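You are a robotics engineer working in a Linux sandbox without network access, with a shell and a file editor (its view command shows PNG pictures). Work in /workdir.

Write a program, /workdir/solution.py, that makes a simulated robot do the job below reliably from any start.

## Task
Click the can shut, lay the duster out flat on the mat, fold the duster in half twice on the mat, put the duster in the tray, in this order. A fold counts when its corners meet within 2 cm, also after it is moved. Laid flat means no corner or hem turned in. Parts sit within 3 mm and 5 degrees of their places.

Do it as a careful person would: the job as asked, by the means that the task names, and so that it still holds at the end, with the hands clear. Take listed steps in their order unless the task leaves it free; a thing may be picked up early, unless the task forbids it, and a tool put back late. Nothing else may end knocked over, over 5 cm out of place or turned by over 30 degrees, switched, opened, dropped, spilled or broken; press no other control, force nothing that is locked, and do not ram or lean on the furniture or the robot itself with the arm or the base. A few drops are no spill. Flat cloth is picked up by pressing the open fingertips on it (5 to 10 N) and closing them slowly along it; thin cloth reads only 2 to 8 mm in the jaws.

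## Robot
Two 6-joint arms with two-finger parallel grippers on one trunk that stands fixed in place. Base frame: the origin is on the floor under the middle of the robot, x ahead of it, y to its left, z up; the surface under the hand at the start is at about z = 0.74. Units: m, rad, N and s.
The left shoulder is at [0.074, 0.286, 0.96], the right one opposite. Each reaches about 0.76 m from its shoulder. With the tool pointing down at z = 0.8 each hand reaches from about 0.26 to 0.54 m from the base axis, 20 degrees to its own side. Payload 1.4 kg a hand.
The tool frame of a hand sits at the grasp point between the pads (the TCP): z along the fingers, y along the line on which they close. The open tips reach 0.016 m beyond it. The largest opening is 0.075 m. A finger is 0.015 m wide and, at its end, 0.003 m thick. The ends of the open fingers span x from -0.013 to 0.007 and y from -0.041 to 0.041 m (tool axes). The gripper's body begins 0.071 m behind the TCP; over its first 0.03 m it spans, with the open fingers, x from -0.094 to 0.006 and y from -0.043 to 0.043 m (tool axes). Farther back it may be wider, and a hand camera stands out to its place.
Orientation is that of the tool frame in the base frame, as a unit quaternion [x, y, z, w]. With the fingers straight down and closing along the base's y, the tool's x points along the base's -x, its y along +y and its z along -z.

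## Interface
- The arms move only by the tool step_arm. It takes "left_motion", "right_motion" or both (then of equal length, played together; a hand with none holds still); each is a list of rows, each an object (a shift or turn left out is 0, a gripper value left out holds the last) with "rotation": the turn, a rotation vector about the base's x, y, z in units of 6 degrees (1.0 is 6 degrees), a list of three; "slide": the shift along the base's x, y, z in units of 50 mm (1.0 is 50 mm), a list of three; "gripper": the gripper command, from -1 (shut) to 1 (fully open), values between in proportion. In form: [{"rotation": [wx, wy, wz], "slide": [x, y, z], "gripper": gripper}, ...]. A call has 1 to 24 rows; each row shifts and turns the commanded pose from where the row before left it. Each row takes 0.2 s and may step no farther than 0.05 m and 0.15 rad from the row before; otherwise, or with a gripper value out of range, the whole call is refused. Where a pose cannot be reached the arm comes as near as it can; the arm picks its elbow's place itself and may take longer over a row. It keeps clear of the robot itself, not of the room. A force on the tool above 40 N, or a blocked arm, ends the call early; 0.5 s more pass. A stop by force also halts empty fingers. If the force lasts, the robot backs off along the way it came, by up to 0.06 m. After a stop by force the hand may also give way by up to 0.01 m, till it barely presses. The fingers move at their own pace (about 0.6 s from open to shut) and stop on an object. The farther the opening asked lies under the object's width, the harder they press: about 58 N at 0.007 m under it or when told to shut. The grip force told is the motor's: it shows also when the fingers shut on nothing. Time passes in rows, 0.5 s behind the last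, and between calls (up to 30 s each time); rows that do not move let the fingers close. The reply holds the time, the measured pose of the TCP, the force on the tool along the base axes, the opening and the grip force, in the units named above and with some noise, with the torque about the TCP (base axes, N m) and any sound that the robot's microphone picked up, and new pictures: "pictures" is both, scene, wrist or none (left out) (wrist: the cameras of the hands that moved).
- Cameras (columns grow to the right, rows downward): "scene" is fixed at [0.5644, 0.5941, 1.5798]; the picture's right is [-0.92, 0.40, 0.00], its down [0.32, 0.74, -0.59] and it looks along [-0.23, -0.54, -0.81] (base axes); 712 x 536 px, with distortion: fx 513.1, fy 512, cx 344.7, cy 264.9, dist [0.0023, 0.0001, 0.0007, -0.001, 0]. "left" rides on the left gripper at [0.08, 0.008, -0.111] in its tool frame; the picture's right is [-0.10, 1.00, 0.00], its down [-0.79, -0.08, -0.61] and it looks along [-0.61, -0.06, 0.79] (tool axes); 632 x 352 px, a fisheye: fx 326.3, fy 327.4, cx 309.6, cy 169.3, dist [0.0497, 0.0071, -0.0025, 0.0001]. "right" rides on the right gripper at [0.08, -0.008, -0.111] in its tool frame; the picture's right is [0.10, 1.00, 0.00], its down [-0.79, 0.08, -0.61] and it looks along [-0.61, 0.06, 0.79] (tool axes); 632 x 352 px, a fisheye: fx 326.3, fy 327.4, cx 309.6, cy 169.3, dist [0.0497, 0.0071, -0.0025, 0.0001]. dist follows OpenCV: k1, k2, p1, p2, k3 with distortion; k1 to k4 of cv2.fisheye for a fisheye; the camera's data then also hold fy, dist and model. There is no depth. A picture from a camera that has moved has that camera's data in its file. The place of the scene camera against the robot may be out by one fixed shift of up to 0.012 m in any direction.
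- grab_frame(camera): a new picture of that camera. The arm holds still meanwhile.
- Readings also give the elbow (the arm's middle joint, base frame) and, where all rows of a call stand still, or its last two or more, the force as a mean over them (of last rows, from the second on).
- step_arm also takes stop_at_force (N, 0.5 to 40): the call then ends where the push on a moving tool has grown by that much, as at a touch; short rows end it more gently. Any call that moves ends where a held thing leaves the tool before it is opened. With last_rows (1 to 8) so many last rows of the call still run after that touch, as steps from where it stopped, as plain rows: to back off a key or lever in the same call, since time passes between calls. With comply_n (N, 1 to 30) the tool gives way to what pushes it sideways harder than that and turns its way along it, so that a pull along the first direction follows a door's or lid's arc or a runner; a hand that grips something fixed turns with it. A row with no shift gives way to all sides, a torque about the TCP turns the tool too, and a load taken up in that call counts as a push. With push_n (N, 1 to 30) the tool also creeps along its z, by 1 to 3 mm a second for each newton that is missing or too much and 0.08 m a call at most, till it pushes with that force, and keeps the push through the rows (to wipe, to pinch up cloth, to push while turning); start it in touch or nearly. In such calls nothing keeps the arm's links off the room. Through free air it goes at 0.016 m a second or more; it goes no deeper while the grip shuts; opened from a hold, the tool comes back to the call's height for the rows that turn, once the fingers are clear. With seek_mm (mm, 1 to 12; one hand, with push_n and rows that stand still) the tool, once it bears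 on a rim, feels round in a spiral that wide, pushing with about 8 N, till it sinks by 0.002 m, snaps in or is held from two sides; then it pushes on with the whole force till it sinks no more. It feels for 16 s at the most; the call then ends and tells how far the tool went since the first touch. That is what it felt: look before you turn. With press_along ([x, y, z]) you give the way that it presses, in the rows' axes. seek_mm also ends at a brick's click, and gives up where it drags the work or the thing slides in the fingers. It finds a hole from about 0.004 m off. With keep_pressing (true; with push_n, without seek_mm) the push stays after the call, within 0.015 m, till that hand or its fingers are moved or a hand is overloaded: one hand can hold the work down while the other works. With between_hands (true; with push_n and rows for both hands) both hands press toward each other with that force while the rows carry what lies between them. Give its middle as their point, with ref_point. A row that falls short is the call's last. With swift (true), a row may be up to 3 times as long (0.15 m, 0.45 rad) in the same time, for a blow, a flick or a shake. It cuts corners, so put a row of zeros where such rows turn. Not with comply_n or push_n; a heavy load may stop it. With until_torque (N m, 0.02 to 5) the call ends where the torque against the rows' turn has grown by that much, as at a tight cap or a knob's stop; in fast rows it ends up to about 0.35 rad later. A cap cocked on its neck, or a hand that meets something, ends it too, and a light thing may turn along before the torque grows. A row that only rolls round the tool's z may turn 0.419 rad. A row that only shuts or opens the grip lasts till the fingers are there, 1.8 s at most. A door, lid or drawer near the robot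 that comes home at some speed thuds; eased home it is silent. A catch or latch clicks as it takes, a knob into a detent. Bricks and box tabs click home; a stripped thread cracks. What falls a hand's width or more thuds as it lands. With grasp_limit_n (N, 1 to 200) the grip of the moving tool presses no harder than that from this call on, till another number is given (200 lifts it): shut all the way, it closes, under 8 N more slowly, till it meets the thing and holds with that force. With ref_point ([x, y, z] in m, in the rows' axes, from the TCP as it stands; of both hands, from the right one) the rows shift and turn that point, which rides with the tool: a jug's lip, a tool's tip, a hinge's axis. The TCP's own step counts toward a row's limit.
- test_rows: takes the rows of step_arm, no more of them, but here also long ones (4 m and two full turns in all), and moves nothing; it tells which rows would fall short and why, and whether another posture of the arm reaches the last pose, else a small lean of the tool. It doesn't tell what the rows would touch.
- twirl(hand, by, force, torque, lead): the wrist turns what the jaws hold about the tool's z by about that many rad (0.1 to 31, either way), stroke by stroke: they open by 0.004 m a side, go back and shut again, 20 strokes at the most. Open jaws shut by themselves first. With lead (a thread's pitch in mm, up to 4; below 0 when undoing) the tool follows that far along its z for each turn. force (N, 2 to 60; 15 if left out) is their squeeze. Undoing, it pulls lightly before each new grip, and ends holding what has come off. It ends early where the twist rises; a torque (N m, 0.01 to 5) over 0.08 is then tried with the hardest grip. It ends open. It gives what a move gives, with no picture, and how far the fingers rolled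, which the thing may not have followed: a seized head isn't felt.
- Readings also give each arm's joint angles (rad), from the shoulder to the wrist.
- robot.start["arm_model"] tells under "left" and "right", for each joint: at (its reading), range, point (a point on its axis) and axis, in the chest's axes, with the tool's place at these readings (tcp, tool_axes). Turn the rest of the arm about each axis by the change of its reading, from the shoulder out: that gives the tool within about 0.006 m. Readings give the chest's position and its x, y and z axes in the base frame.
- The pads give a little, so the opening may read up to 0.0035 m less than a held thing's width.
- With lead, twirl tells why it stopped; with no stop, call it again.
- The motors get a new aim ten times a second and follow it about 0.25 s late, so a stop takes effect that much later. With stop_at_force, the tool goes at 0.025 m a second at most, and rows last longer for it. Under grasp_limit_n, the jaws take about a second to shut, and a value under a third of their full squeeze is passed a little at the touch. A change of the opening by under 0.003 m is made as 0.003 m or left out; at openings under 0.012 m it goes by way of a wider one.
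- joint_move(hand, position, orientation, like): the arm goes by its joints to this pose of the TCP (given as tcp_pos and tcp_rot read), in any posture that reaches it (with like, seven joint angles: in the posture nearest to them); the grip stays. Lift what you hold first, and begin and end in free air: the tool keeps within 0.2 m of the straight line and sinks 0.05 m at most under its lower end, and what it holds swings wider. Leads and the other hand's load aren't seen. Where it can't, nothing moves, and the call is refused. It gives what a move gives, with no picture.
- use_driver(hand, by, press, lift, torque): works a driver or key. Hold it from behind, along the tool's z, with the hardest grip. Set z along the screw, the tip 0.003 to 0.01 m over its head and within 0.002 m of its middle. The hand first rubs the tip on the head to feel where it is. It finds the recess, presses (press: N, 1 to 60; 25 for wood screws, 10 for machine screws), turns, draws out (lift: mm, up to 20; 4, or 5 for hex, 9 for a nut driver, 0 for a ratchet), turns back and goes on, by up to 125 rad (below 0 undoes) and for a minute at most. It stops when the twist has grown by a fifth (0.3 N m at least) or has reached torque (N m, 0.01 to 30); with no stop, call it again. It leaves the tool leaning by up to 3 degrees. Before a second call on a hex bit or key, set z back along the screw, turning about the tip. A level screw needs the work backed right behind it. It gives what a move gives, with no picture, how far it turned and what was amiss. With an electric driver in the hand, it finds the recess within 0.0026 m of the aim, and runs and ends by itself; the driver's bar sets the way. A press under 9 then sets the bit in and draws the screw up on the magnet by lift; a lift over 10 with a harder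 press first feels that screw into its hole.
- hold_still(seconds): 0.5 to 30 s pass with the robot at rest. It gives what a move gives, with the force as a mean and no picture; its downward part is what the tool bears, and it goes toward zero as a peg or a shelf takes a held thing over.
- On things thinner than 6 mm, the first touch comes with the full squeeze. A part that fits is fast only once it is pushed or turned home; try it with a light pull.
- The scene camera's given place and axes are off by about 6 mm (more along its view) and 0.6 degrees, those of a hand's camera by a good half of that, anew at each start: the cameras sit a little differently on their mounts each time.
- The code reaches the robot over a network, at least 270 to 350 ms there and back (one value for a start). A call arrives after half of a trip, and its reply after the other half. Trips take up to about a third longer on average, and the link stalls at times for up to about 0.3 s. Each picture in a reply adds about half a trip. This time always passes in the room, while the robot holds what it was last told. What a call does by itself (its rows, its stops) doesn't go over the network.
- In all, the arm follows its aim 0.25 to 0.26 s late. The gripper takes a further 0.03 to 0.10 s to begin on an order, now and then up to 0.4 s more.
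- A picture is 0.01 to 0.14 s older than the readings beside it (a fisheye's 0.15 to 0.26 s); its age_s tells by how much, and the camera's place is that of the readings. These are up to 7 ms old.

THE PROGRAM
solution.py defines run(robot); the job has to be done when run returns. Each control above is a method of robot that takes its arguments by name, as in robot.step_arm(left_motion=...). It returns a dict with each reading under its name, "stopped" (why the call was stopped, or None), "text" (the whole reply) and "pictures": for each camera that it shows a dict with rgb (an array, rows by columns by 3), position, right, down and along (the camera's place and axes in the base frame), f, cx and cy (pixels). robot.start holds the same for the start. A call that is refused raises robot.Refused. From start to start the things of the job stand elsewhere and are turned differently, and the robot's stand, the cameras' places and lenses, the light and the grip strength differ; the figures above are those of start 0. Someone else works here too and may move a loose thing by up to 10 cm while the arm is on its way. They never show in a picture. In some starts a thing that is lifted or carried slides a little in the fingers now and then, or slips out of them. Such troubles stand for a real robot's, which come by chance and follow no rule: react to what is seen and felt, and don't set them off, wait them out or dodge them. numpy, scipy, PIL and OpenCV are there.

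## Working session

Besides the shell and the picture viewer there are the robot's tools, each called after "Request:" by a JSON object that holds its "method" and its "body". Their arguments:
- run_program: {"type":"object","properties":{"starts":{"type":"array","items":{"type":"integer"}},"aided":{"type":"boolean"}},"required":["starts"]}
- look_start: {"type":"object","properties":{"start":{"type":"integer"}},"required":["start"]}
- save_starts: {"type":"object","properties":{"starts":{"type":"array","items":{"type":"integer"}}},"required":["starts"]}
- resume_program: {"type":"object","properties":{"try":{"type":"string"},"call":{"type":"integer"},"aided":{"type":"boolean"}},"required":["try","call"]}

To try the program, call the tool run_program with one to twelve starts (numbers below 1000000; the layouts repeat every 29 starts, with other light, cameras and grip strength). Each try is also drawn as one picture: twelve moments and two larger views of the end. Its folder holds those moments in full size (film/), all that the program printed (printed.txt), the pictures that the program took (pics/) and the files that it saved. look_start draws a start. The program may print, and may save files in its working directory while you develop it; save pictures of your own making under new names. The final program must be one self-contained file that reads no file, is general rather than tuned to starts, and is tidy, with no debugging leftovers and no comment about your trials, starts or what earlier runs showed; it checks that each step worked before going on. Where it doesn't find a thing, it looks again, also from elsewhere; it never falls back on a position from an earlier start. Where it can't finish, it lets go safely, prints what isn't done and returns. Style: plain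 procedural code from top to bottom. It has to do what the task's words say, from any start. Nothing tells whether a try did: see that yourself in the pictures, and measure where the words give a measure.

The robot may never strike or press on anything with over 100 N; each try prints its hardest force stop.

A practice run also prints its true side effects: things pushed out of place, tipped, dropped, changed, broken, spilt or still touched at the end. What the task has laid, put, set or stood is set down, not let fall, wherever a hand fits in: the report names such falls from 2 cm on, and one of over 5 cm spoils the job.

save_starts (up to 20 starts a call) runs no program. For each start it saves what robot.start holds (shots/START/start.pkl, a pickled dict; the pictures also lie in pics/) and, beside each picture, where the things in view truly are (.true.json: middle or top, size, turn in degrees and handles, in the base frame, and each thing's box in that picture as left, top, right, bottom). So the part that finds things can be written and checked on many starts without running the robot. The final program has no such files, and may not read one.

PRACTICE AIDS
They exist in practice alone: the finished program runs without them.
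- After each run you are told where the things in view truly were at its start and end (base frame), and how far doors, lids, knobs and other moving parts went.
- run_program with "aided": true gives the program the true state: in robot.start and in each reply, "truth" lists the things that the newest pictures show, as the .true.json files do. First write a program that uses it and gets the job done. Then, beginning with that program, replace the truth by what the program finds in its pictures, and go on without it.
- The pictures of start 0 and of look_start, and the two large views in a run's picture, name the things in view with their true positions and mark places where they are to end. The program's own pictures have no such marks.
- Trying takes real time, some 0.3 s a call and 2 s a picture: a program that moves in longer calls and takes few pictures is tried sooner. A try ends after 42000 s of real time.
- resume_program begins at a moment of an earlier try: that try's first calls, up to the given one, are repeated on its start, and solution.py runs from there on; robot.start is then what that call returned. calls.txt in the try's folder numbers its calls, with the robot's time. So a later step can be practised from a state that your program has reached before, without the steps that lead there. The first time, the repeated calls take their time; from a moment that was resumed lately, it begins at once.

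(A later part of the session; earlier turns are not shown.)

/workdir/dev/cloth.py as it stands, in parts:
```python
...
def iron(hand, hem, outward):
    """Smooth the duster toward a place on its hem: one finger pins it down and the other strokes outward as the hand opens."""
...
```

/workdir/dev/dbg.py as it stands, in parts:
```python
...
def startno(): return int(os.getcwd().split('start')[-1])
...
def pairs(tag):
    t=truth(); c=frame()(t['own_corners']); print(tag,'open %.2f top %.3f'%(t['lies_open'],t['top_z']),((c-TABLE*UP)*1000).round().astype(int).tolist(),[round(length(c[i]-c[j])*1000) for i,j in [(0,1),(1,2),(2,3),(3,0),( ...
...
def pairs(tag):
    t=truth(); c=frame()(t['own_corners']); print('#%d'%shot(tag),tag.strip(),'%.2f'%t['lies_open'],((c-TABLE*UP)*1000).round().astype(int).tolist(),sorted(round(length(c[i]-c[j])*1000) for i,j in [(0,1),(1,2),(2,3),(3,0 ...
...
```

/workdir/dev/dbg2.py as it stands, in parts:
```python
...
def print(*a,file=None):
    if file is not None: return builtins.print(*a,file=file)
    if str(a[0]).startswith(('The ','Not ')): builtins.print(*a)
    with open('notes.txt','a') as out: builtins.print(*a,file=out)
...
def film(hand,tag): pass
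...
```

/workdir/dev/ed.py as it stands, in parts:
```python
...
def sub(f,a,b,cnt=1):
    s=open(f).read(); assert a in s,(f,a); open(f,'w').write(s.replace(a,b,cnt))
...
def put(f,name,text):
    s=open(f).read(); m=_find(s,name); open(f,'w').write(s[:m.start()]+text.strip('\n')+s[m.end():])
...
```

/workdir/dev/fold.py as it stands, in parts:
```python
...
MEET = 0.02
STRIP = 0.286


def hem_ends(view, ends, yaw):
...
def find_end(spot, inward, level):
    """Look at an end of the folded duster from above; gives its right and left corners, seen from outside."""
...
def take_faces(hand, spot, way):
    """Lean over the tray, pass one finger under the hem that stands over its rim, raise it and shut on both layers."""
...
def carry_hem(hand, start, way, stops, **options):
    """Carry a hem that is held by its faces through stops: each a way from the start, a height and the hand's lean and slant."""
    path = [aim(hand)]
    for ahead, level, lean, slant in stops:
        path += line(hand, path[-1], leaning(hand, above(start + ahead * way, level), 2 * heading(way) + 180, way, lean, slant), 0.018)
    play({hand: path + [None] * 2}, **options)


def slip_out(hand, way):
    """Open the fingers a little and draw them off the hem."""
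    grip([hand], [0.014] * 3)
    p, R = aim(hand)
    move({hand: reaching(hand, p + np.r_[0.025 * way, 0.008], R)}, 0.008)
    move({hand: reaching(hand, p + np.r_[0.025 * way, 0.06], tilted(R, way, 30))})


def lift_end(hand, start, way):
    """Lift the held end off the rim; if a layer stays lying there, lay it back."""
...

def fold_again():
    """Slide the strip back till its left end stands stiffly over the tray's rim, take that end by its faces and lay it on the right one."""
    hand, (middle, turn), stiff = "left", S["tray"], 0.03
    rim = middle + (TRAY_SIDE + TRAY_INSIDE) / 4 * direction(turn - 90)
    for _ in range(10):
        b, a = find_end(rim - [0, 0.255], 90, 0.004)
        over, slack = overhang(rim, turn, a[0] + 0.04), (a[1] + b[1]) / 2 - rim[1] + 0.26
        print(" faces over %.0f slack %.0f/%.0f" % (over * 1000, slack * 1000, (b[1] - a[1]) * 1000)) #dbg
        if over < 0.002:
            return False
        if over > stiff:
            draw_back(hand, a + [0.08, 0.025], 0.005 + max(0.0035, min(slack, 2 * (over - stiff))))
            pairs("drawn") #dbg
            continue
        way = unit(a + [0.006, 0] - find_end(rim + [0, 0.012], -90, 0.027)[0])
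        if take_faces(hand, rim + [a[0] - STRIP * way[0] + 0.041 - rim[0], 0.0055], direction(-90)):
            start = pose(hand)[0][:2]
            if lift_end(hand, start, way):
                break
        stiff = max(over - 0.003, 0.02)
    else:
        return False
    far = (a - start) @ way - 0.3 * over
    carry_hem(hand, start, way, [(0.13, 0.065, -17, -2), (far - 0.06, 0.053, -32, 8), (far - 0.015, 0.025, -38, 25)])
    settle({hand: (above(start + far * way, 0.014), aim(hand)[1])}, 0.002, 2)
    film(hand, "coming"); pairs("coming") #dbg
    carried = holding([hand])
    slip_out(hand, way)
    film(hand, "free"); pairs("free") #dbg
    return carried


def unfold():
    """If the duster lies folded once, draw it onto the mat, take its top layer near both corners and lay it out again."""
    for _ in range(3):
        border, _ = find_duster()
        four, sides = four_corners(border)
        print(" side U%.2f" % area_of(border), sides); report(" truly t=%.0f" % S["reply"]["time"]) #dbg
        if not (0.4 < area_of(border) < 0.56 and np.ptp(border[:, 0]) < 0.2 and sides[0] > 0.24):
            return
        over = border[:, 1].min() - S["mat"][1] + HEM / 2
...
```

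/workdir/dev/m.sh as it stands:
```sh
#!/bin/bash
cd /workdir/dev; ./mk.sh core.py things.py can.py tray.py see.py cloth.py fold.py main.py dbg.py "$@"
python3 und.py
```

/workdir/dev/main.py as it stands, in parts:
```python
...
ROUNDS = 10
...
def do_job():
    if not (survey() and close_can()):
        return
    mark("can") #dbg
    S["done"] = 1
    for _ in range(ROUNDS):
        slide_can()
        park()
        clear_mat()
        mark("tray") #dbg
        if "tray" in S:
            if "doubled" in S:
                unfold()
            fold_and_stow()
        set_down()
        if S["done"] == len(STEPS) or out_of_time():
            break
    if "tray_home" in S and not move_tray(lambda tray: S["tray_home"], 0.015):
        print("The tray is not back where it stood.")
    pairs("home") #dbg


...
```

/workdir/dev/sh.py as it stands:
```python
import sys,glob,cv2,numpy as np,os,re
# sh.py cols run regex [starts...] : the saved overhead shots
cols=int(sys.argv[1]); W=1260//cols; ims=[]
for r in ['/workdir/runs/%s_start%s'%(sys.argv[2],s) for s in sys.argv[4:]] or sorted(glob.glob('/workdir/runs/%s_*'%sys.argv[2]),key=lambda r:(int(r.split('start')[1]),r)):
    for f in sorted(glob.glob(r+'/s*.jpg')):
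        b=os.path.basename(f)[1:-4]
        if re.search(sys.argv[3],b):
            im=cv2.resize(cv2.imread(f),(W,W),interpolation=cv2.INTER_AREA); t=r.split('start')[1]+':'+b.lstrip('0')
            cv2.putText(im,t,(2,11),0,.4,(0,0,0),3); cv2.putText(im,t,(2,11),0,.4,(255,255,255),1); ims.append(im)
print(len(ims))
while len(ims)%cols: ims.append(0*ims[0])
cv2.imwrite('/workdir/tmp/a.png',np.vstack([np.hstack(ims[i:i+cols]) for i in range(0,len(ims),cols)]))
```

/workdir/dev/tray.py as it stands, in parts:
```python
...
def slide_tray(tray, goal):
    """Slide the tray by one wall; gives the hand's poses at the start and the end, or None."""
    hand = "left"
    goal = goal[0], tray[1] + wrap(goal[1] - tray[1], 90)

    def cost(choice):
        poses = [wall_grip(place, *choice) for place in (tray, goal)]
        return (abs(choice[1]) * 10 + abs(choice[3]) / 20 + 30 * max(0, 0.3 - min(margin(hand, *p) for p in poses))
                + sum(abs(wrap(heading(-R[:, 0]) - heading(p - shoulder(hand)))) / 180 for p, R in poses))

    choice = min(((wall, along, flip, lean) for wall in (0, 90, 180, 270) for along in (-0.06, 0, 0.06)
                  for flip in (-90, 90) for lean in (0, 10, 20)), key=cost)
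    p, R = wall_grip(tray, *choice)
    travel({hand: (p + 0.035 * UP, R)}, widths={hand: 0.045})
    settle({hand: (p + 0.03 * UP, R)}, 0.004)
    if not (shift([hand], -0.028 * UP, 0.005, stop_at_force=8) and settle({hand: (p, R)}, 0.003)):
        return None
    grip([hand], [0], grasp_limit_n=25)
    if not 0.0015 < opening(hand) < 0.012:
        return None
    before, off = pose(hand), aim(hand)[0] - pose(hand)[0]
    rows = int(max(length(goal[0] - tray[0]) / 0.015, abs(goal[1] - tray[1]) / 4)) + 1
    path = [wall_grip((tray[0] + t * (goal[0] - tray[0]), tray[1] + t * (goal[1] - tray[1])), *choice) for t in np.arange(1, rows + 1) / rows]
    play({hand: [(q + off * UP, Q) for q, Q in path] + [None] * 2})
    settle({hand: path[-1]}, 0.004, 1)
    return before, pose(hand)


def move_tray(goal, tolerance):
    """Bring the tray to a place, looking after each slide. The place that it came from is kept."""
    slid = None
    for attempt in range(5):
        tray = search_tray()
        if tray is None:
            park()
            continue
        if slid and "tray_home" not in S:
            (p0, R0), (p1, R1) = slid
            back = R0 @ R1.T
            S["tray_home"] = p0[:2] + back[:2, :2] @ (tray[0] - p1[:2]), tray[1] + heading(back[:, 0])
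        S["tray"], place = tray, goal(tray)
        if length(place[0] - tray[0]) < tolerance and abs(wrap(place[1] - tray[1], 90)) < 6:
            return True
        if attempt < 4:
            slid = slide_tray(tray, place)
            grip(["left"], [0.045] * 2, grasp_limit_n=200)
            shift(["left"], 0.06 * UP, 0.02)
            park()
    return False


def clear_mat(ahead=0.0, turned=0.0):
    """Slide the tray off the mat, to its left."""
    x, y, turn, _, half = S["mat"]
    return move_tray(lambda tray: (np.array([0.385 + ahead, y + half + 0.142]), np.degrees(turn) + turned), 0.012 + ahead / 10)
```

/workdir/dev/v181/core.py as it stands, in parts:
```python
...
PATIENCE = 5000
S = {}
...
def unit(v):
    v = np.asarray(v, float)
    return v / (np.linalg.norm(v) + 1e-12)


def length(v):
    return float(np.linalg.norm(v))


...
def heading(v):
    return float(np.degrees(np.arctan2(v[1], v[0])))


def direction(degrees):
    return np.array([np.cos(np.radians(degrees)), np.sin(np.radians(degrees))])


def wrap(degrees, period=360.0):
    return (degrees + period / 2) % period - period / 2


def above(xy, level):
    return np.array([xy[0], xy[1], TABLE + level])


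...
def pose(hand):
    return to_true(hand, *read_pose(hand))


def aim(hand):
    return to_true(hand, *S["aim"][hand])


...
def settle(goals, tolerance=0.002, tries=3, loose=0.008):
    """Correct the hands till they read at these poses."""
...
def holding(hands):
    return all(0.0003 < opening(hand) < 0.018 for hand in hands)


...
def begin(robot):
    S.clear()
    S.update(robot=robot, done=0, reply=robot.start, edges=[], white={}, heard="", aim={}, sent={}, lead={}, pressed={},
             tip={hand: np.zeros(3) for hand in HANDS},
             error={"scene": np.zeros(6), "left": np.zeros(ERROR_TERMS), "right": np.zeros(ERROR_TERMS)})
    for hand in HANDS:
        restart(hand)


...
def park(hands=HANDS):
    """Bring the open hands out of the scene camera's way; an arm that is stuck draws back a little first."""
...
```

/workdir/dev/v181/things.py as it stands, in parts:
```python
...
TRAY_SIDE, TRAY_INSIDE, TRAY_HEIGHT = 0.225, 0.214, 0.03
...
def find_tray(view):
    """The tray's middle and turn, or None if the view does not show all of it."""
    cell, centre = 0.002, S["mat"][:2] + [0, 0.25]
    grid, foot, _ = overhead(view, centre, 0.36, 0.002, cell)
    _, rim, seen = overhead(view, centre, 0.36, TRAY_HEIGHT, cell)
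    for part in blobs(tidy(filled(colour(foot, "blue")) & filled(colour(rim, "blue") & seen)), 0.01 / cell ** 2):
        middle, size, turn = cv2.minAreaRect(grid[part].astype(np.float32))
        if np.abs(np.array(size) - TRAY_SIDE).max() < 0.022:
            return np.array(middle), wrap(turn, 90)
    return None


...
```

```bash
cd /workdir/dev; mkdir -p v183; cp core.py things.py can.py tray.py see.py cloth.py fold.py main.py v183/; python3 - <<'P'
exec(open('ed.py').read())
sub('tray.py','''    hand = "left"
    goal = goal[0], tray[1] + wrap(goal[1] - tray[1], 90)
''','''    hand = "left"
''')
sub('tray.py','''    settle({hand: path[-1]}, 0.004, 1)
    return before''','''    settle({hand: path[-1]}, 0.004, 1)
    S["tray_turn"] = tray[1] + heading(pose(hand)[1] @ before[1][0])
    return before''')
sub('tray.py','def move_tray(goal, tolerance):','def move_tray(place, tolerance):')
sub('tray.py','''        S["tray"], place = tray, goal(tray)
        if length(place[0] - tray[0]) < tolerance and abs(wrap(place[1] - tray[1], 90)) < 6:''','''        S["tray"] = tray
        if length(place[0] - tray[0]) < tolerance and abs(place[1] - tray[1]) < 6:''')
sub('tray.py','move_tray(lambda tray: (np.array([0.385 + ahead, y + half + 0.142]), np.degrees(turn) + turned), 0.012 + ahead / 10)','move_tray((np.array([0.385 + ahead, y + half + 0.142]), np.degrees(turn) + turned), 0.012 + ahead / 10)')
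sub('main.py','move_tray(lambda tray: S["tray_home"], 0.015)','move_tray(S["tray_home"], 0.015)')
sub('things.py','return np.array(middle), wrap(turn, 90)','return np.array(middle), S["tray_turn"] + wrap(turn - S["tray_turn"], 90)')
sub('things.py','''"""The tray's middle and turn, or None if the view does not show all of it."""''','''"""The tray's middle and its turn nearest to the expected one, or None if the view does not show all of it."""''')
sub('core.py','S.update(robot=robot, done=0, reply=robot.start,','S.update(robot=robot, done=0, tray_turn=0.0, reply=robot.start,')
put('fold.py','fold_again','''def fold_again():
    """Slide the strip till its left end stands stiffly over the tray's rim, take that end by its faces and lay it on the right one."""
    hand, (middle, turn), stiff, pushes = "left", S["tray"], STIFF, 0
    rim = middle + (TRAY_SIDE + TRAY_INSIDE) / 4 * direction(turn - 90)
    for _ in range(20):
        b, a = find_end(rim - [0, 0.255], 90, 0.004)
        over, slack = overhang(rim, turn, a[0] + 0.04), (a[1] + b[1]) / 2 - rim[1] + 0.26
        print(" faces over %.0f slack %.0f/%.0f" % (over * 1000, slack * 1000, (b[1] - a[1]) * 1000)) #dbg
        if over < 0.012:
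            if pushes == 2:
                return False
            draw_back(hand, np.array([a[0] + 0.07, rim[1] - 0.07]), min(slack - 0.024, -0.012))
            stiff, pushes = STIFF, pushes + 1
            pairs("pushed") #dbg
            continue
        if over > stiff:
            draw_back(hand, a + [0.08, 0.025], 0.005 + max(0.0035, min(slack, 2 * (over - 0.03))))
            pairs("drawn") #dbg
            continue
        way = unit(a + [0.004, 0] - find_end(rim + [0, 0.012], -90, 0.027)[0])
        if take_faces(hand, rim + [a[0] - STRIP * way[0] + 0.039 - rim[0], 0.0055], direction(-90)):
            start = pose(hand)[0][:2]
            if lift_end(hand, start, way):
                break
        stiff = max(over - 0.003, 0.02)
    else:
        return False
    far = (a - start) @ way - 0.42 * over
    carry_hem(hand, start, way, [(0.13, 0.065, -17, -2), (far - 0.06, 0.053, -32, 8), (far - 0.015, 0.025, -38, 25)])
    settle({hand: (above(start + far * way, 0.014), aim(hand)[1])}, 0.002, 2)
    film(hand, "coming"); pairs("coming") #dbg
    carried = holding([hand])
    slip_out(hand, way)
    film(hand, "free"); pairs("free") #dbg
    if carried:
        park()
        iron("right", a + 0.012 * direction(-135), -135)
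        pairs("ironed") #dbg
    return carried
''')
sub('fold.py','STRIP = 0.286\n','STRIP = 0.286\nSTIFF = 0.031\n')
P
diff v183/fold.py fold.py
cat > a194.py <<'P'
V={}; LIMIT=900; PATIENCE=335; ROUNDS=1
def setup(): pass
_overhang=overhang
def overhang(rim,turn,x):
    V['n']=V.get('n',0)+1
    return _overhang(rim,turn,x)
_draw_back=draw_back
def draw_back(hand,spot,by):
    if V.get('n')==1 and startno() in (344,341,329,332): by+=0.024; print(' provoked')
    return _draw_back(hand,spot,by)
P
./m.sh a194.py; cd ..; for d in runs/182_* runs/183_*; do echo "$(basename $d) $(grep -E '== flat' $d/notes.txt | tr '\n' ' ')"; done
```

```text
6a7
> STIFF = 0.031
188,189c189,190
<     """Slide the strip back till its left end stands stiffly over the tray's rim, take that end by its faces and lay it on the right one."""
<     hand, (middle, turn), stiff = "left", S["tray"], 0.03
---
>     """Slide the strip till its left end stands stiffly over the tray's rim, take that end by its faces and lay it on the right one."""
>     hand, (middle, turn), stiff, pushes = "left", S["tray"], STIFF, 0
191c192
<     for _ in range(10):
---
>     for _ in range(20):
195,196c196,202
<         if over < 0.002:
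<             return False
---
>         if over < 0.012:
>             if pushes == 2:
>                 return False
>             draw_back(hand, np.array([a[0] + 0.07, rim[1] - 0.07]), min(slack - 0.024, -0.012))
>             stiff, pushes = STIFF, pushes + 1
>             pairs("pushed") #dbg
>             continue
198c204
<             draw_back(hand, a + [0.08, 0.025], 0.005 + max(0.0035, min(slack, 2 * (over - stiff))))
---
>             draw_back(hand, a + [0.08, 0.025], 0.005 + max(0.0035, min(slack, 2 * (over - 0.03))))
201,202c207,208
<         way = unit(a + [0.006, 0] - find_end(rim + [0, 0.012], -90, 0.027)[0])
<         if take_faces(hand, rim + [a[0] - STRIP * way[0] + 0.041 - rim[0], 0.0055], direction(-90)):
---
>         way = unit(a + [0.004, 0] - find_end(rim + [0, 0.012], -90, 0.027)[0])
>         if take_faces(hand, rim + [a[0] - STRIP * way[0] + 0.039 - rim[0], 0.0055], direction(-90)):
209c215
<     far = (a - start) @ way - 0.3 * over
---
>     far = (a - start) @ way - 0.42 * over
215a222,225
>     if carried:
>         park()
>         iron("right", a + 0.012 * direction(-135), -135)
>         pairs("ironed") #dbg
dups ['play', 'fold_once', 'overhang', 'draw_back', 'report', 'pairs']
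shadow cloth in layer_gap
undefined run {'refusal'}
182_start324 == flat True t=295 
182_start325 == flat True t=293 
182_start326 == flat True t=316 
182_start327 == flat True t=427 
182_start328 == flat False t=542 
182_start329 == flat True t=295 
182_start330 == flat True t=461 
182_start331 == flat True t=465 
182_start332 == flat True t=327 
182_start333 == flat True t=316 
182_start334 == flat True t=381 
182_start335 == flat True t=440 
183_start335 == flat True t=253 
183_start336 == flat False t=596 
183_start337 == flat True t=399 
183_start338 == flat True t=270 
183_start339 == flat True t=499 
183_start340 == flat True t=296 
183_start341 == flat True t=285 
183_start342 == flat True t=528 
183_start343 == flat True t=481 
183_start344 == flat True t=269 
183_start345 == flat True t=273 
183_start346 == flat True t=546 
```

```bash
cd /workdir/dev; python3 - <<'P'
exec(open('ed.py').read())
sub('fold.py','stiff = max(over - 0.003, 0.02)','stiff = over - 0.003')
sub('fold.py','rim[1] - 0.07]), min(slack - 0.024, -0.012))','rim[1] - 0.08]), np.clip(slack - 0.022, -0.045, -0.012))')
P
sed -i 's/PATIENCE=335/PATIENCE=410/; s/(344,341,329,332)/(344,341,329,332,326)/' a194.py; ./m.sh a194.py
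```

```text
dups ['play', 'fold_once', 'overhang', 'draw_back', 'report', 'pairs']
shadow cloth in layer_gap
undefined run {'refusal'}
```

Request:
{"method": "run_program", "body": {"starts": [324,325,326,329,332,333,335,338,340,341,344,345], "aided": true}}

```text
start 324: the program ran to its end; ended at 572 s after 238 calls; force stops 0; side effects: none; picture: runs/184_start324/film.png
truly, at the start (base frame, m): wax can middle [0.385, -0.018, 0.759], turned 49.0 degrees; wax can lid middle [0.328, -0.136, 0.746], turned 102.0 degrees; duster middle [0.566, -0.032, 0.761], its own corners [[0.52, 0.029, 0.741], [0.477, -0.042, 0.762], [0.624, -0.019, 0.742], [0.635, 0.038, 0.754]], 22% lying open; mat top [0.46, 0.205, 0.74], turned -90.0 degrees; tray top [0.529, 0.399, 0.744], turned -69.0 degrees; crayon middle [0.372, -0.261, 0.748], turned -20.0 degrees; tray middle [0.529, 0.399, 0.755], turned -69.0 degrees
truly, at the end (base frame, m): wax can middle [0.386, -0.018, 0.759], turned 49.0 degrees; wax can lid middle [0.386, -0.018, 0.777], turned 113.0 degrees; duster middle [0.515, 0.175, 0.745], its own corners [[0.604, 0.077, 0.773], [0.437, 0.032, 0.741], [0.367, 0.287, 0.771], [0.629, 0.318, 0.749]], 74% lying open; mat top [0.46, 0.205, 0.74], turned -90.0 degrees; tray top [0.529, 0.402, 0.744], turned -69.0 degrees; crayon middle [0.372, -0.261, 0.748], turned -20.0 degrees; blue shorts middle [0.475, -0.525, 0.766], its own corners (two of the hem, then the upper outer ends) [[0.503, -0.448, 0.741], [0.511, -0.625, 0.741], [0.471, -0.514, 0.761], [0.5, -0.504, 0.768]], the middle of its top edge [0.516, -0.453, 0.765], 21% lying open; tray middle [0.529, 0.402, 0.755], turned -69.0 degrees

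start 325: the program ran to its end; ended at 700 s after 340 calls; force stops 0; side effects: none; picture: runs/184_start325/film.png
truly, at the start (base frame, m): wax can middle [0.288, -0.099, 0.759], turned 99.0 degrees; wax can lid middle [0.339, -0.221, 0.746], turned 3.0 degrees; duster middle [0.506, -0.135, 0.758], its own corners [[0.462, -0.106, 0.741], [0.407, -0.159, 0.755], [0.55, -0.11, 0.746], [0.535, -0.039, 0.743]], 23% lying open; mat top [0.41, 0.155, 0.74], turned -90.0 degrees; tray top [0.474, 0.404, 0.744], turned -83.0 degrees; crayon middle [0.321, -0.311, 0.748], turned -20.0 degrees
truly, at the end (base frame, m): wax can middle [0.287, -0.1, 0.759], turned 99.0 degrees; wax can lid middle [0.287, -0.1, 0.777], turned 28.0 degrees; duster middle [0.479, 0.39, 0.748], its own corners [[0.444, 0.294, 0.752], [0.437, 0.304, 0.752], [0.45, 0.297, 0.745], [0.447, 0.295, 0.748]], 27% lying open; mat top [0.41, 0.155, 0.74], turned -90.0 degrees; tray top [0.479, 0.404, 0.744], turned -83.0 degrees; crayon middle [0.321, -0.311, 0.748], turned -20.0 degrees; blue shorts middle [0.425, -0.575, 0.766], its own corners (two of the hem, then the upper outer ends) [[0.453, -0.498, 0.741], [0.461, -0.675, 0.741], [0.42, -0.564, 0.761], [0.45, -0.555, 0.768]], the middle of its top edge [0.465, -0.504, 0.765], 21% lying open; tray middle [0.479, 0.404, 0.755], turned -83.0 degrees

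start 326: the program ran to its end; ended at 471 s after 217 calls; force stops 0; side effects: none; picture: runs/184_start326/film.png
truly, at the start (base frame, m): wax can middle [0.273, -0.023, 0.759], turned -54.0 degrees; wax can lid middle [0.28, -0.162, 0.746], turned -143.0 degrees; duster middle [0.476, 0.008, 0.759], its own corners [[0.417, 0.015, 0.741], [0.408, -0.077, 0.75], [0.525, 0.047, 0.741], [0.432, 0.1, 0.742]], 26% lying open; mat top [0.36, 0.205, 0.74], turned -90.0 degrees; tray top [0.446, 0.475, 0.744], turned -106.0 degrees; crayon middle [0.271, -0.261, 0.748], turned -20.0 degrees; tray middle [0.446, 0.475, 0.755], turned -106.0 degrees
truly, at the end (base frame, m): wax can middle [0.273, -0.023, 0.759], turned -55.0 degrees; wax can lid middle [0.273, -0.023, 0.777], turned -120.0 degrees; duster middle [0.528, 0.19, 0.743], its own corners [[0.596, 0.332, 0.756], [0.607, 0.059, 0.756], [0.394, 0.037, 0.741], [0.391, 0.333, 0.741]], 82% lying open; mat top [0.36, 0.205, 0.74], turned -90.0 degrees; tray top [0.449, 0.48, 0.744], turned -107.0 degrees; crayon middle [0.271, -0.261, 0.748], turned -20.0 degrees; blue shorts middle [0.375, -0.525, 0.766], its own corners (two of the hem, then the upper outer ends) [[0.403, -0.448, 0.741], [0.411, -0.625, 0.741], [0.37, -0.514, 0.761], [0.4, -0.505, 0.768]], the middle of its top edge [0.415, -0.454, 0.765], 21% lying open; tray middle [0.449, 0.48, 0.755], turned -107.0 degrees

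start 329: the program ran to its end; ended at 511 s after 230 calls; force stops 0; side effects: none; picture: runs/184_start329/film.png
truly, at the start (base frame, m): wax can middle [0.336, -0.135, 0.759], turned 102.0 degrees; wax can lid middle [0.3, -0.307, 0.746], turned -125.0 degrees; duster middle [0.487, -0.166, 0.758], its own corners [[0.424, -0.162, 0.741], [0.414, -0.243, 0.75], [0.514, -0.113, 0.742], [0.447, -0.08, 0.741]], 25% lying open; mat top [0.41, 0.055, 0.74], turned -90.0 degrees; tray top [0.367, 0.28, 0.744], turned -93.0 degrees; crayon middle [0.322, -0.411, 0.748], turned -20.0 degrees; tray middle [0.367, 0.28, 0.755], turned -93.0 degrees
truly, at the end (base frame, m): wax can middle [0.341, -0.165, 0.759], turned 103.0 degrees; wax can lid middle [0.341, -0.165, 0.777], turned -92.0 degrees; duster middle [0.387, 0.109, 0.75], its own corners [[0.305, 0.161, 0.771], [0.322, 0.02, 0.745], [0.324, 0.02, 0.742], [0.31, 0.168, 0.769]], 25% lying open; mat top [0.41, 0.055, 0.74], turned -90.0 degrees; tray top [0.373, 0.278, 0.744], turned -93.0 degrees; crayon middle [0.322, -0.411, 0.748], turned -20.0 degrees; tray middle [0.373, 0.278, 0.755], turned -93.0 degrees; blue shorts middle [0.425, -0.675, 0.766], its own corners (two of the hem, then the upper outer ends) [[0.453, -0.598, 0.741], [0.461, -0.775, 0.741], [0.421, -0.664, 0.761], [0.45, -0.654, 0.768]], the middle of its top edge [0.466, -0.603, 0.765], 21% lying open

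start 332: the program ran to its end; ended at 533 s after 249 calls; force stops 0; side effects: none; picture: runs/184_start332/film.png
truly, at the start (base frame, m): wax can middle [0.354, -0.147, 0.759], turned -106.0 degrees; wax can lid middle [0.325, -0.293, 0.746], turned -52.0 degrees; duster middle [0.471, -0.238, 0.759], its own corners [[0.422, -0.215, 0.741], [0.381, -0.291, 0.749], [0.518, -0.221, 0.741], [0.518, -0.136, 0.743]], 24% lying open; mat top [0.41, 0.055, 0.74], turned -90.0 degrees; tray top [0.463, 0.309, 0.744], turned -73.0 degrees; crayon middle [0.322, -0.411, 0.748], turned -20.0 degrees; tray middle [0.463, 0.309, 0.755], turned -73.0 degrees
truly, at the end (base frame, m): wax can middle [0.354, -0.167, 0.759], turned -105.0 degrees; wax can lid middle [0.354, -0.167, 0.777], turned -40.0 degrees; duster middle [0.406, 0.112, 0.752], its own corners [[0.357, 0.149, 0.77], [0.298, 0.029, 0.744], [0.299, 0.026, 0.741], [0.356, 0.172, 0.768]], 32% lying open; mat top [0.41, 0.055, 0.74], turned -90.0 degrees; tray top [0.468, 0.302, 0.744], turned -75.0 degrees; crayon middle [0.322, -0.411, 0.748], turned -20.0 degrees; tray middle [0.468, 0.302, 0.755], turned -75.0 degrees; blue shorts middle [0.425, -0.675, 0.766], its own corners (two of the hem, then the upper outer ends) [[0.453, -0.598, 0.741], [0.461, -0.775, 0.741], [0.421, -0.664, 0.761], [0.45, -0.654, 0.768]], the middle of its top edge [0.466, -0.603, 0.765], 21% lying open

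start 333: the program ran to its end; ended at 684 s after 319 calls; force stops 0; side effects: none; picture: runs/184_start333/film.png
truly, at the start (base frame, m): wax can middle [0.288, -0.114, 0.759], turned -30.0 degrees; wax can lid middle [0.381, -0.11, 0.746], turned -24.0 degrees; duster middle [0.557, -0.148, 0.761], its own corners [[0.466, -0.124, 0.741], [0.483, -0.217, 0.752], [0.633, -0.094, 0.741], [0.585, -0.048, 0.758]], 22% lying open; mat top [0.46, 0.105, 0.74], turned -90.0 degrees; tray top [0.396, 0.301, 0.744], turned -91.0 degrees; crayon middle [0.371, -0.361, 0.748], turned -20.0 degrees; tray middle [0.396, 0.301, 0.755], turned -91.0 degrees
truly, at the end (base frame, m): wax can middle [0.297, -0.109, 0.759], turned -29.0 degrees; wax can lid middle [0.297, -0.109, 0.777], turned -41.0 degrees; duster middle [0.402, 0.308, 0.749], its own corners [[0.353, 0.221, 0.753], [0.351, 0.224, 0.749], [0.351, 0.225, 0.745], [0.348, 0.226, 0.754]], 25% lying open; mat top [0.46, 0.105, 0.74], turned -90.0 degrees; tray top [0.398, 0.31, 0.744], turned -90.0 degrees; crayon middle [0.371, -0.361, 0.748], turned -20.0 degrees; tray middle [0.398, 0.31, 0.755], turned -90.0 degrees; blue shorts middle [0.475, -0.625, 0.766], its own corners (two of the hem, then the upper outer ends) [[0.503, -0.548, 0.741], [0.511, -0.725, 0.741], [0.47, -0.614, 0.761], [0.5, -0.605, 0.768]], the middle of its top edge [0.515, -0.554, 0.765], 21% lying open

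start 335: the program ran to its end; ended at 569 s after 283 calls; force stops 0; side effects: none; picture: runs/184_start335/film.png
truly, at the start (base frame, m): wax can middle [0.38, -0.133, 0.759], turned 4.0 degrees; wax can lid middle [0.343, -0.285, 0.746], turned 61.0 degrees; duster middle [0.525, -0.232, 0.756], its own corners [[0.46, -0.195, 0.741], [0.428, -0.286, 0.751], [0.578, -0.216, 0.741], [0.534, -0.131, 0.741]], 29% lying open; mat top [0.46, 0.055, 0.74], turned -90.0 degrees; tray top [0.555, 0.282, 0.744], turned -115.0 degrees; crayon middle [0.371, -0.411, 0.748], turned -20.0 degrees; tray middle [0.555, 0.282, 0.755], turned -115.0 degrees
truly, at the end (base frame, m): wax can middle [0.382, -0.164, 0.759], turned 5.0 degrees; wax can lid middle [0.382, -0.164, 0.777], turned 72.0 degrees; duster middle [0.553, 0.273, 0.749], its own corners [[0.473, 0.216, 0.752], [0.467, 0.223, 0.749], [0.466, 0.224, 0.745], [0.471, 0.221, 0.756]], 25% lying open; mat top [0.46, 0.055, 0.74], turned -90.0 degrees; tray top [0.556, 0.284, 0.744], turned -116.0 degrees; crayon middle [0.371, -0.411, 0.748], turned -20.0 degrees; blue shorts middle [0.475, -0.675, 0.766], its own corners (two of the hem, then the upper outer ends) [[0.503, -0.598, 0.741], [0.511, -0.775, 0.741], [0.47, -0.664, 0.761], [0.5, -0.655, 0.768]], the middle of its top edge [0.515, -0.604, 0.765], 21% lying open; tray middle [0.556, 0.284, 0.755], turned -116.0 degrees

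start 338: the program ran to its end; ended at 598 s after 298 calls; force stops 0; side effects: none; picture: runs/184_start338/film.png
truly, at the start (base frame, m): wax can middle [0.321, -0.241, 0.759], turned -106.0 degrees; wax can lid middle [0.329, -0.331, 0.746], turned -148.0 degrees; duster middle [0.474, -0.296, 0.761], its own corners [[0.412, -0.23, 0.741], [0.376, -0.315, 0.75], [0.533, -0.272, 0.742], [0.533, -0.213, 0.755]], 24% lying open; mat top [0.41, 0.005, 0.74], turned -90.0 degrees; tray top [0.494, 0.267, 0.744], turned -84.0 degrees; crayon middle [0.321, -0.461, 0.748], turned -20.0 degrees; tray middle [0.494, 0.267, 0.755], turned -84.0 degrees
truly, at the end (base frame, m): wax can middle [0.32, -0.241, 0.759], turned -106.0 degrees; wax can lid middle [0.32, -0.241, 0.777], turned -145.0 degrees; duster middle [0.503, 0.255, 0.749], its own corners [[0.466, 0.158, 0.75], [0.469, 0.165, 0.747], [0.473, 0.167, 0.745], [0.457, 0.165, 0.752]], 26% lying open; mat top [0.41, 0.005, 0.74], turned -90.0 degrees; tray top [0.501, 0.264, 0.744], turned -82.0 degrees; crayon middle [0.321, -0.461, 0.748], turned -20.0 degrees; tray middle [0.501, 0.264, 0.755], turned -82.0 degrees; blue shorts middle [0.425, -0.725, 0.766], its own corners (two of the hem, then the upper outer ends) [[0.453, -0.648, 0.741], [0.461, -0.825, 0.741], [0.42, -0.714, 0.761], [0.45, -0.705, 0.768]], the middle of its top edge [0.465, -0.654, 0.765], 21% lying open

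start 340: the program ran to its end; ended at 444 s after 195 calls; force stops 0; side effects: none; picture: runs/184_start340/film.png
truly, at the start (base frame, m): wax can middle [0.376, -0.226, 0.759], turned 168.0 degrees; wax can lid middle [0.322, -0.085, 0.746], turned -122.0 degrees; duster middle [0.544, -0.151, 0.762], its own corners [[0.505, -0.119, 0.741], [0.457, -0.181, 0.756], [0.578, -0.111, 0.757], [0.607, -0.052, 0.745]], 21% lying open; mat top [0.41, 0.155, 0.74], turned -90.0 degrees; tray top [0.441, 0.404, 0.744], turned -129.0 degrees; crayon middle [0.321, -0.311, 0.748], turned -20.0 degrees; blue shorts middle [0.425, -0.575, 0.766], its own corners (two of the hem, then the upper outer ends) [[0.453, -0.498, 0.741], [0.461, -0.675, 0.741], [0.42, -0.564, 0.761], [0.45, -0.555, 0.768]], the middle of its top edge [0.465, -0.504, 0.765], 21% lying open; tray middle [0.441, 0.404, 0.755], turned -129.0 degrees
truly, at the end (base frame, m): wax can middle [0.376, -0.227, 0.759], turned 168.0 degrees; wax can lid middle [0.376, -0.227, 0.777], turned -148.0 degrees; duster middle [0.509, 0.14, 0.742], its own corners [[0.598, 0.29, 0.757], [0.608, 0.006, 0.759], [0.378, -0.012, 0.741], [0.376, 0.279, 0.745]], 85% lying open; mat top [0.41, 0.155, 0.74], turned -90.0 degrees; tray top [0.451, 0.406, 0.745], turned -129.0 degrees; crayon middle [0.321, -0.311, 0.748], turned -20.0 degrees; tray middle [0.451, 0.406, 0.756], turned -129.0 degrees; blue shorts middle [0.425, -0.575, 0.766], its own corners (two of the hem, then the upper outer ends) [[0.453, -0.498, 0.741], [0.461, -0.675, 0.741], [0.42, -0.564, 0.761], [0.45, -0.555, 0.768]], the middle of its top edge [0.465, -0.504, 0.765], 21% lying open

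start 341: the program ran to its end; ended at 629 s after 279 calls; force stops 0; side effects: none; picture: runs/184_start341/film.png
truly, at the start (base frame, m): wax can middle [0.406, -0.088, 0.759], turned 66.0 degrees; wax can lid middle [0.335, -0.253, 0.746], turned -135.0 degrees; duster middle [0.525, -0.137, 0.759], its own corners [[0.47, -0.1, 0.741], [0.438, -0.184, 0.763], [0.589, -0.113, 0.741], [0.549, -0.025, 0.743]], 25% lying open; mat top [0.46, 0.105, 0.74], turned -90.0 degrees; tray top [0.492, 0.333, 0.744], turned -110.0 degrees; crayon middle [0.371, -0.361, 0.748], turned -20.0 degrees; tray middle [0.492, 0.333, 0.755], turned -110.0 degrees
truly, at the end (base frame, m): wax can middle [0.407, -0.112, 0.759], turned 66.0 degrees; wax can lid middle [0.407, -0.112, 0.777], turned -115.0 degrees; duster middle [0.43, 0.153, 0.747], its own corners [[0.407, 0.246, 0.778], [0.31, 0.078, 0.745], [0.311, 0.071, 0.747], [0.408, 0.249, 0.773]], 37% lying open; mat top [0.46, 0.105, 0.74], turned -90.0 degrees; tray top [0.497, 0.336, 0.744], turned -111.0 degrees; crayon middle [0.371, -0.361, 0.748], turned -20.0 degrees; tray middle [0.497, 0.336, 0.755], turned -111.0 degrees; blue shorts middle [0.475, -0.625, 0.766], its own corners (two of the hem, then the upper outer ends) [[0.503, -0.548, 0.741], [0.511, -0.725, 0.741], [0.47, -0.614, 0.761], [0.5, -0.605, 0.768]], the middle of its top edge [0.515, -0.554, 0.765], 21% lying open

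start 344: the program ran to its end; ended at 539 s after 240 calls; force stops 0; side effects: none; picture: runs/184_start344/film.png
truly, at the start (base frame, m): wax can middle [0.404, -0.12, 0.759], turned 11.0 degrees; wax can lid middle [0.319, -0.197, 0.746], turned 72.0 degrees; duster middle [0.549, -0.21, 0.759], its own corners [[0.487, -0.192, 0.741], [0.477, -0.282, 0.752], [0.594, -0.165, 0.744], [0.561, -0.095, 0.744]], 25% lying open; mat top [0.46, 0.105, 0.74], turned -90.0 degrees; tray top [0.425, 0.307, 0.744], turned -79.0 degrees; crayon middle [0.371, -0.361, 0.748], turned -20.0 degrees; tray middle [0.425, 0.307, 0.755], turned -79.0 degrees
truly, at the end (base frame, m): wax can middle [0.405, -0.122, 0.759], turned 11.0 degrees; wax can lid middle [0.405, -0.122, 0.777], turned 69.0 degrees; duster middle [0.426, 0.146, 0.751], its own corners [[0.383, 0.184, 0.774], [0.307, 0.098, 0.745], [0.309, 0.088, 0.741], [0.382, 0.194, 0.771]], 32% lying open; mat top [0.46, 0.105, 0.74], turned -90.0 degrees; tray top [0.423, 0.318, 0.744], turned -79.0 degrees; crayon middle [0.371, -0.361, 0.748], turned -20.0 degrees; tray middle [0.423, 0.318, 0.755], turned -79.0 degrees; blue shorts middle [0.475, -0.625, 0.766], its own corners (two of the hem, then the upper outer ends) [[0.503, -0.548, 0.741], [0.511, -0.725, 0.741], [0.47, -0.614, 0.761], [0.5, -0.605, 0.768]], the middle of its top edge [0.515, -0.554, 0.765], 21% lying open

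start 345: the program ran to its end; ended at 536 s after 229 calls; force stops 0; side effects: none; picture: runs/184_start345/film.png
truly, at the start (base frame, m): wax can middle [0.322, -0.033, 0.759], turned 123.0 degrees; wax can lid middle [0.417, -0.166, 0.746], turned 133.0 degrees; duster middle [0.557, -0.016, 0.76], its own corners [[0.5, 0.011, 0.741], [0.481, -0.077, 0.749], [0.591, 0.024, 0.75], [0.57, 0.087, 0.742]], 23% lying open; mat top [0.46, 0.205, 0.74], turned -90.0 degrees; tray top [0.44, 0.409, 0.744], turned -108.0 degrees; blue shorts middle [0.475, -0.525, 0.766], its own corners (two of the hem, then the upper outer ends) [[0.503, -0.448, 0.741], [0.511, -0.625, 0.741], [0.47, -0.514, 0.761], [0.5, -0.505, 0.768]], the middle of its top edge [0.515, -0.454, 0.765], 21% lying open; crayon middle [0.371, -0.261, 0.748], turned -20.0 degrees; tray middle [0.44, 0.409, 0.755], turned -108.0 degrees
truly, at the end (base frame, m): wax can middle [0.321, -0.036, 0.759], turned 123.0 degrees; wax can lid middle [0.321, -0.036, 0.777], turned 161.0 degrees; duster middle [0.434, 0.205, 0.746], its own corners [[0.535, 0.308, 0.741], [0.586, 0.089, 0.746], [0.301, 0.058, 0.748], [0.302, 0.333, 0.741]], 74% lying open; mat top [0.46, 0.205, 0.74], turned -90.0 degrees; tray top [0.444, 0.404, 0.744], turned -109.0 degrees; crayon middle [0.371, -0.261, 0.748], turned -20.0 degrees; tray middle [0.444, 0.404, 0.755], turned -109.0 degrees; blue shorts middle [0.475, -0.525, 0.766], its own corners (two of the hem, then the upper outer ends) [[0.503, -0.448, 0.741], [0.511, -0.625, 0.741], [0.47, -0.514, 0.761], [0.5, -0.505, 0.768]], the middle of its top edge [0.515, -0.454, 0.765], 21% lying open
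```

```bash
cd /workdir; for s in 325 333 335 338; do echo "-- $s"; grep -E '^#[0-9]+ (released|free|ironed|scooped|rim|home)|faces over|gap|done' runs/184_start$s/notes.txt | tail -16 | cut -c1-150 | tr '\n' '\f' | sed 's/\f faces/ |/g; s/\f gap/ gap/g' | tr '\f' '\n'; done; for s in 329 332 341 344; do echo "-- $s"; grep -E '^#[0-9]+ (released|drawn|pushed|lifted|free|ironed|scooped|rim)|faces (over|MISS|o )|provoked' runs/184_start$s/notes.txt | tail -16 | cut -c1-150; done
```

```text
-- 325
#14 released 0.48 [[315, 125, 1], [310, 126, 11], [318, 407, 14], [324, 401, 7]] gap 8 e0 | over 45 slack 16/-3 | over 30 slack 0/-0
#27 free 0.26 [[322, 105, 1], [316, 104, 6], [315, 101, 10], [319, 110, 11]]
#28 ironed 0.26 [[322, 105, 1], [316, 104, 6], [315, 101, 10], [319, 110, 11]] gap 11 e0
#34 scooped 0.25 [[327, 108, 1], [322, 106, 1], [321, 104, 6], [324, 113, 8]]
#35 rim 0.17 [[463, 361, 5], [461, 359, 8], [458, 356, 12], [448, 362, 12]] gap 11 e0
#38 home 0.27 [[447, 299, 5], [444, 297, 8], [441, 296, 12], [434, 306, 12]]
The job is done.
-- 333
#12 released 0.47 [[324, 71, 2], [325, 72, 5], [311, 347, 5], [316, 347, 5]] gap 2 e0 | over 49 slack 12/8 | over 38 slack -0/9 | over 35 slack -3/11 | over 34 slack -6/12 | over 30 slack -10/13
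#31 free 0.26 [[328, 52, 2], [328, 52, 5], [331, 47, 8], [330, 51, 11]]
#32 ironed 0.26 [[305, 25, 1], [305, 26, 5], [307, 21, 8], [305, 24, 10]] gap 3 e0
#38 scooped 0.23 [[308, 27, 1], [308, 28, 5], [309, 23, 8], [307, 26, 10]]
#39 rim 0.16 [[457, 327, 5], [458, 327, 8], [462, 325, 12], [456, 325, 13]] gap 4 e0
#42 home 0.25 [[353, 224, 5], [353, 223, 9], [355, 220, 13], [350, 225, 14]]
The job is done.
-- 335
#11 released 0.48 [[330, 13, 1], [330, 16, 6], [314, 298, 13], [318, 292, 7]] gap 4 e0 | over 43 slack 16/10 | over 30 slack -4/9
#24 free 0.26 [[331, -10, 1], [332, -8, 5], [338, -15, 8], [338, -11, 13]]
#25 ironed 0.26 [[317, -31, 1], [317, -30, 4], [324, -36, 9], [323, -34, 13]] gap 7 e0
#31 scooped 0.23 [[321, -27, 1], [321, -25, 5], [328, -31, 9], [327, -28, 13]]
#32 rim 0.18 [[449, 267, 5], [450, 268, 9], [460, 268, 12], [456, 267, 16]] gap 8 e0
#35 home 0.25 [[461, 226, 5], [462, 225, 9], [468, 218, 12], [466, 223, 16]]
The job is done.
-- 338
#12 released 0.48 [[322, -35, 4], [310, -30, 3], [315, 248, 7], [318, 246, 5]] gap 4 e7 | over 47 slack 16/2 | over 34 slack -1/5 | over 24 slack -6/5
#27 free 0.26 [[332, -65, 1], [324, -64, 3], [324, -74, 6], [316, -64, 8]]
#28 ironed 0.27 [[335, -61, 1], [327, -61, 3], [325, -70, 4], [319, -62, 6]] gap 9 e0
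#34 scooped 0.24 [[338, -62, 1], [331, -61, 3], [328, -71, 4], [323, -65, 6]]
#35 rim 0.18 [[468, 225, 5], [464, 222, 7], [464, 214, 11], [455, 216, 13]] gap 11 e0
#38 home 0.26 [[469, 170, 5], [465, 168, 7], [462, 161, 10], [453, 168, 12]]
The job is done.
-- 329
#12 released 0.47 [[325, 9, 2], [323, 8, 5], [314, 292, 11], [319, 275, 7]]
 faces over 43 slack 13/3
 provoked
#15 drawn 0.49 [[331, -28, 2], [329, -29, 5], [318, 251, 30], [323, 254, 26]]
 faces over -3 slack -24/4
#17 pushed 0.42 [[326, 15, 2], [324, 15, 5], [326, 244, 33], [330, 253, 31]]
 faces over -3 slack 13/-8
#19 pushed 0.41 [[324, 26, 2], [323, 25, 5], [326, 244, 33], [330, 253, 31]]
 faces over -3 slack 21/-11
-- 332
#13 released 0.47 [[312, 16, 1], [311, 18, 3], [322, 303, 26], [319, 296, 6]]
 faces over 45 slack 16/1
 provoked
#16 drawn 0.49 [[313, -27, 1], [312, -25, 3], [320, 247, 28], [316, 260, 22]]
 faces over -3 slack -27/0
#18 pushed 0.42 [[309, 17, 1], [307, 19, 3], [330, 238, 25], [321, 259, 29]]
 faces over -2 slack 12/-9
#20 pushed 0.41 [[306, 28, 1], [304, 29, 3], [331, 239, 26], [321, 260, 29]]
 faces over -3 slack 19/-14
-- 341
#17 released 0.47 [[332, 55, 7], [330, 61, 6], [323, 343, 24], [325, 337, 17]]
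 faces over 34 slack 8/11
 provoked
#20 drawn 0.48 [[335, 22, 7], [332, 28, 5], [324, 309, 31], [324, 309, 20]]
 faces over -2 slack -25/12
#22 pushed 0.43 [[335, 64, 7], [332, 71, 6], [330, 308, 30], [329, 309, 16]]
 faces over -4 slack 14/6
#24 pushed 0.41 [[332, 73, 7], [329, 79, 5], [330, 308, 30], [329, 308, 16]]
 faces over -3 slack 21/1
-- 344
#13 released 0.48 [[315, 67, 1], [306, 68, 5], [313, 349, 24], [312, 340, 5]]
 faces over 47 slack 18/-2
 provoked
#16 drawn 0.48 [[318, 23, 1], [309, 24, 5], [312, 290, 28], [312, 303, 27]]
 faces over -2 slack -26/-1
#18 pushed 0.42 [[320, 67, 1], [311, 68, 5], [319, 286, 27], [316, 304, 30]]
 faces over -3 slack 16/-4
#20 pushed 0.40 [[318, 77, 1], [310, 78, 5], [319, 288, 30], [316, 304, 30]]
 faces over -3 slack 24/-7
```

```bash
cd /workdir; for s in 324 326 340 345; do echo "-- $s"; grep -E 'truly|side |middle|==' runs/184_start$s/notes.txt | cut -c1-90 | tr '\n' '\f' | sed 's/\f side/ |/g' | tr '\f' '\n' | tail -14; done; cd dev; python3 sh.py 6 184 'drawn|pushed' 329 332 341 344
```

```text
-- 324
== can t=85
== tray t=112
#1 truly t=115 0.22 [9, 15, 6, 12, 11, 18] z [0 2 0 1]
#4 truly t=273 0.90 [26, 22, 26, 29, 32, 40] z [2 0 0 0] | s
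#5 truly t=300 0.80 [28, 22, 22, 28, 34, 36] z [2 0 0 0] | N -14
#6 truly t=383 0.94 [26, 29, 30, 28, 40, 40] z [3 1 0 0] | s
#7 truly t=411 0.87 [27, 28, 29, 27, 41, 37] z [3 1 0 0] | e0
#8 truly t=427 0.87 [27, 28, 29, 27, 41, 37] z [3 1 0 0] | LO 81
== flat False t=542
-- 326
== can t=63
== tray t=92
#1 truly t=94 0.26 [9, 17, 11, 9, 11, 18] z [0 1 0 0]
#4 truly t=226 0.83 [29, 24, 28, 28, 37, 40] z [1 1 1 0] | N 1
#5 truly t=319 0.91 [28, 26, 29, 29, 39, 40] z [1 1 1 0] | s
#6 truly t=345 0.88 [29, 27, 24, 29, 41, 37] z [0 1 2 0] | e2
#7 truly t=364 0.87 [29, 27, 24, 29, 41, 36] z [0 1 2 0] | NO -10
== flat False t=445
-- 340
== can t=62
== tray t=89
#1 truly t=92 0.21 [8, 14, 7, 12, 8, 20] z [0 2 2 1]
#4 truly t=236 0.95 [28, 27, 26, 29, 37, 40] z [1 1 0 0] | s
#5 truly t=262 0.92 [29, 26, 24, 29, 36, 39] z [1 1 0 0] | e1
#6 truly t=284 0.93 [29, 26, 24, 29, 36, 39] z [1 1 0 0] | s
#7 truly t=307 0.94 [28, 27, 26, 29, 38, 40] z [1 1 0 0] | e1
#8 truly t=331 0.93 [29, 26, 26, 29, 38, 40] z [1 1 0 0] | NO -2
== flat False t=414
-- 345
== can t=76
== tray t=105
#1 truly t=107 0.23 [9, 15, 7, 10, 9, 19] z [0 1 1 0]
#4 truly t=254 0.91 [28, 29, 29, 27, 41, 38] z [1 1 0 2] | s
#5 truly t=280 0.94 [28, 29, 29, 28, 41, 39] z [0 1 0 2] | e2
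#6 truly t=300 0.93 [28, 29, 29, 28, 41, 39] z [0 1 0 2] | s
#7 truly t=327 0.91 [29, 28, 28, 28, 42, 37] z [0 1 0 2] | NO -7
#8 truly t=406 0.81 [28, 23, 30, 22, 37, 36] z [3 0 0 0] | N 3
== flat False t=507
12
```

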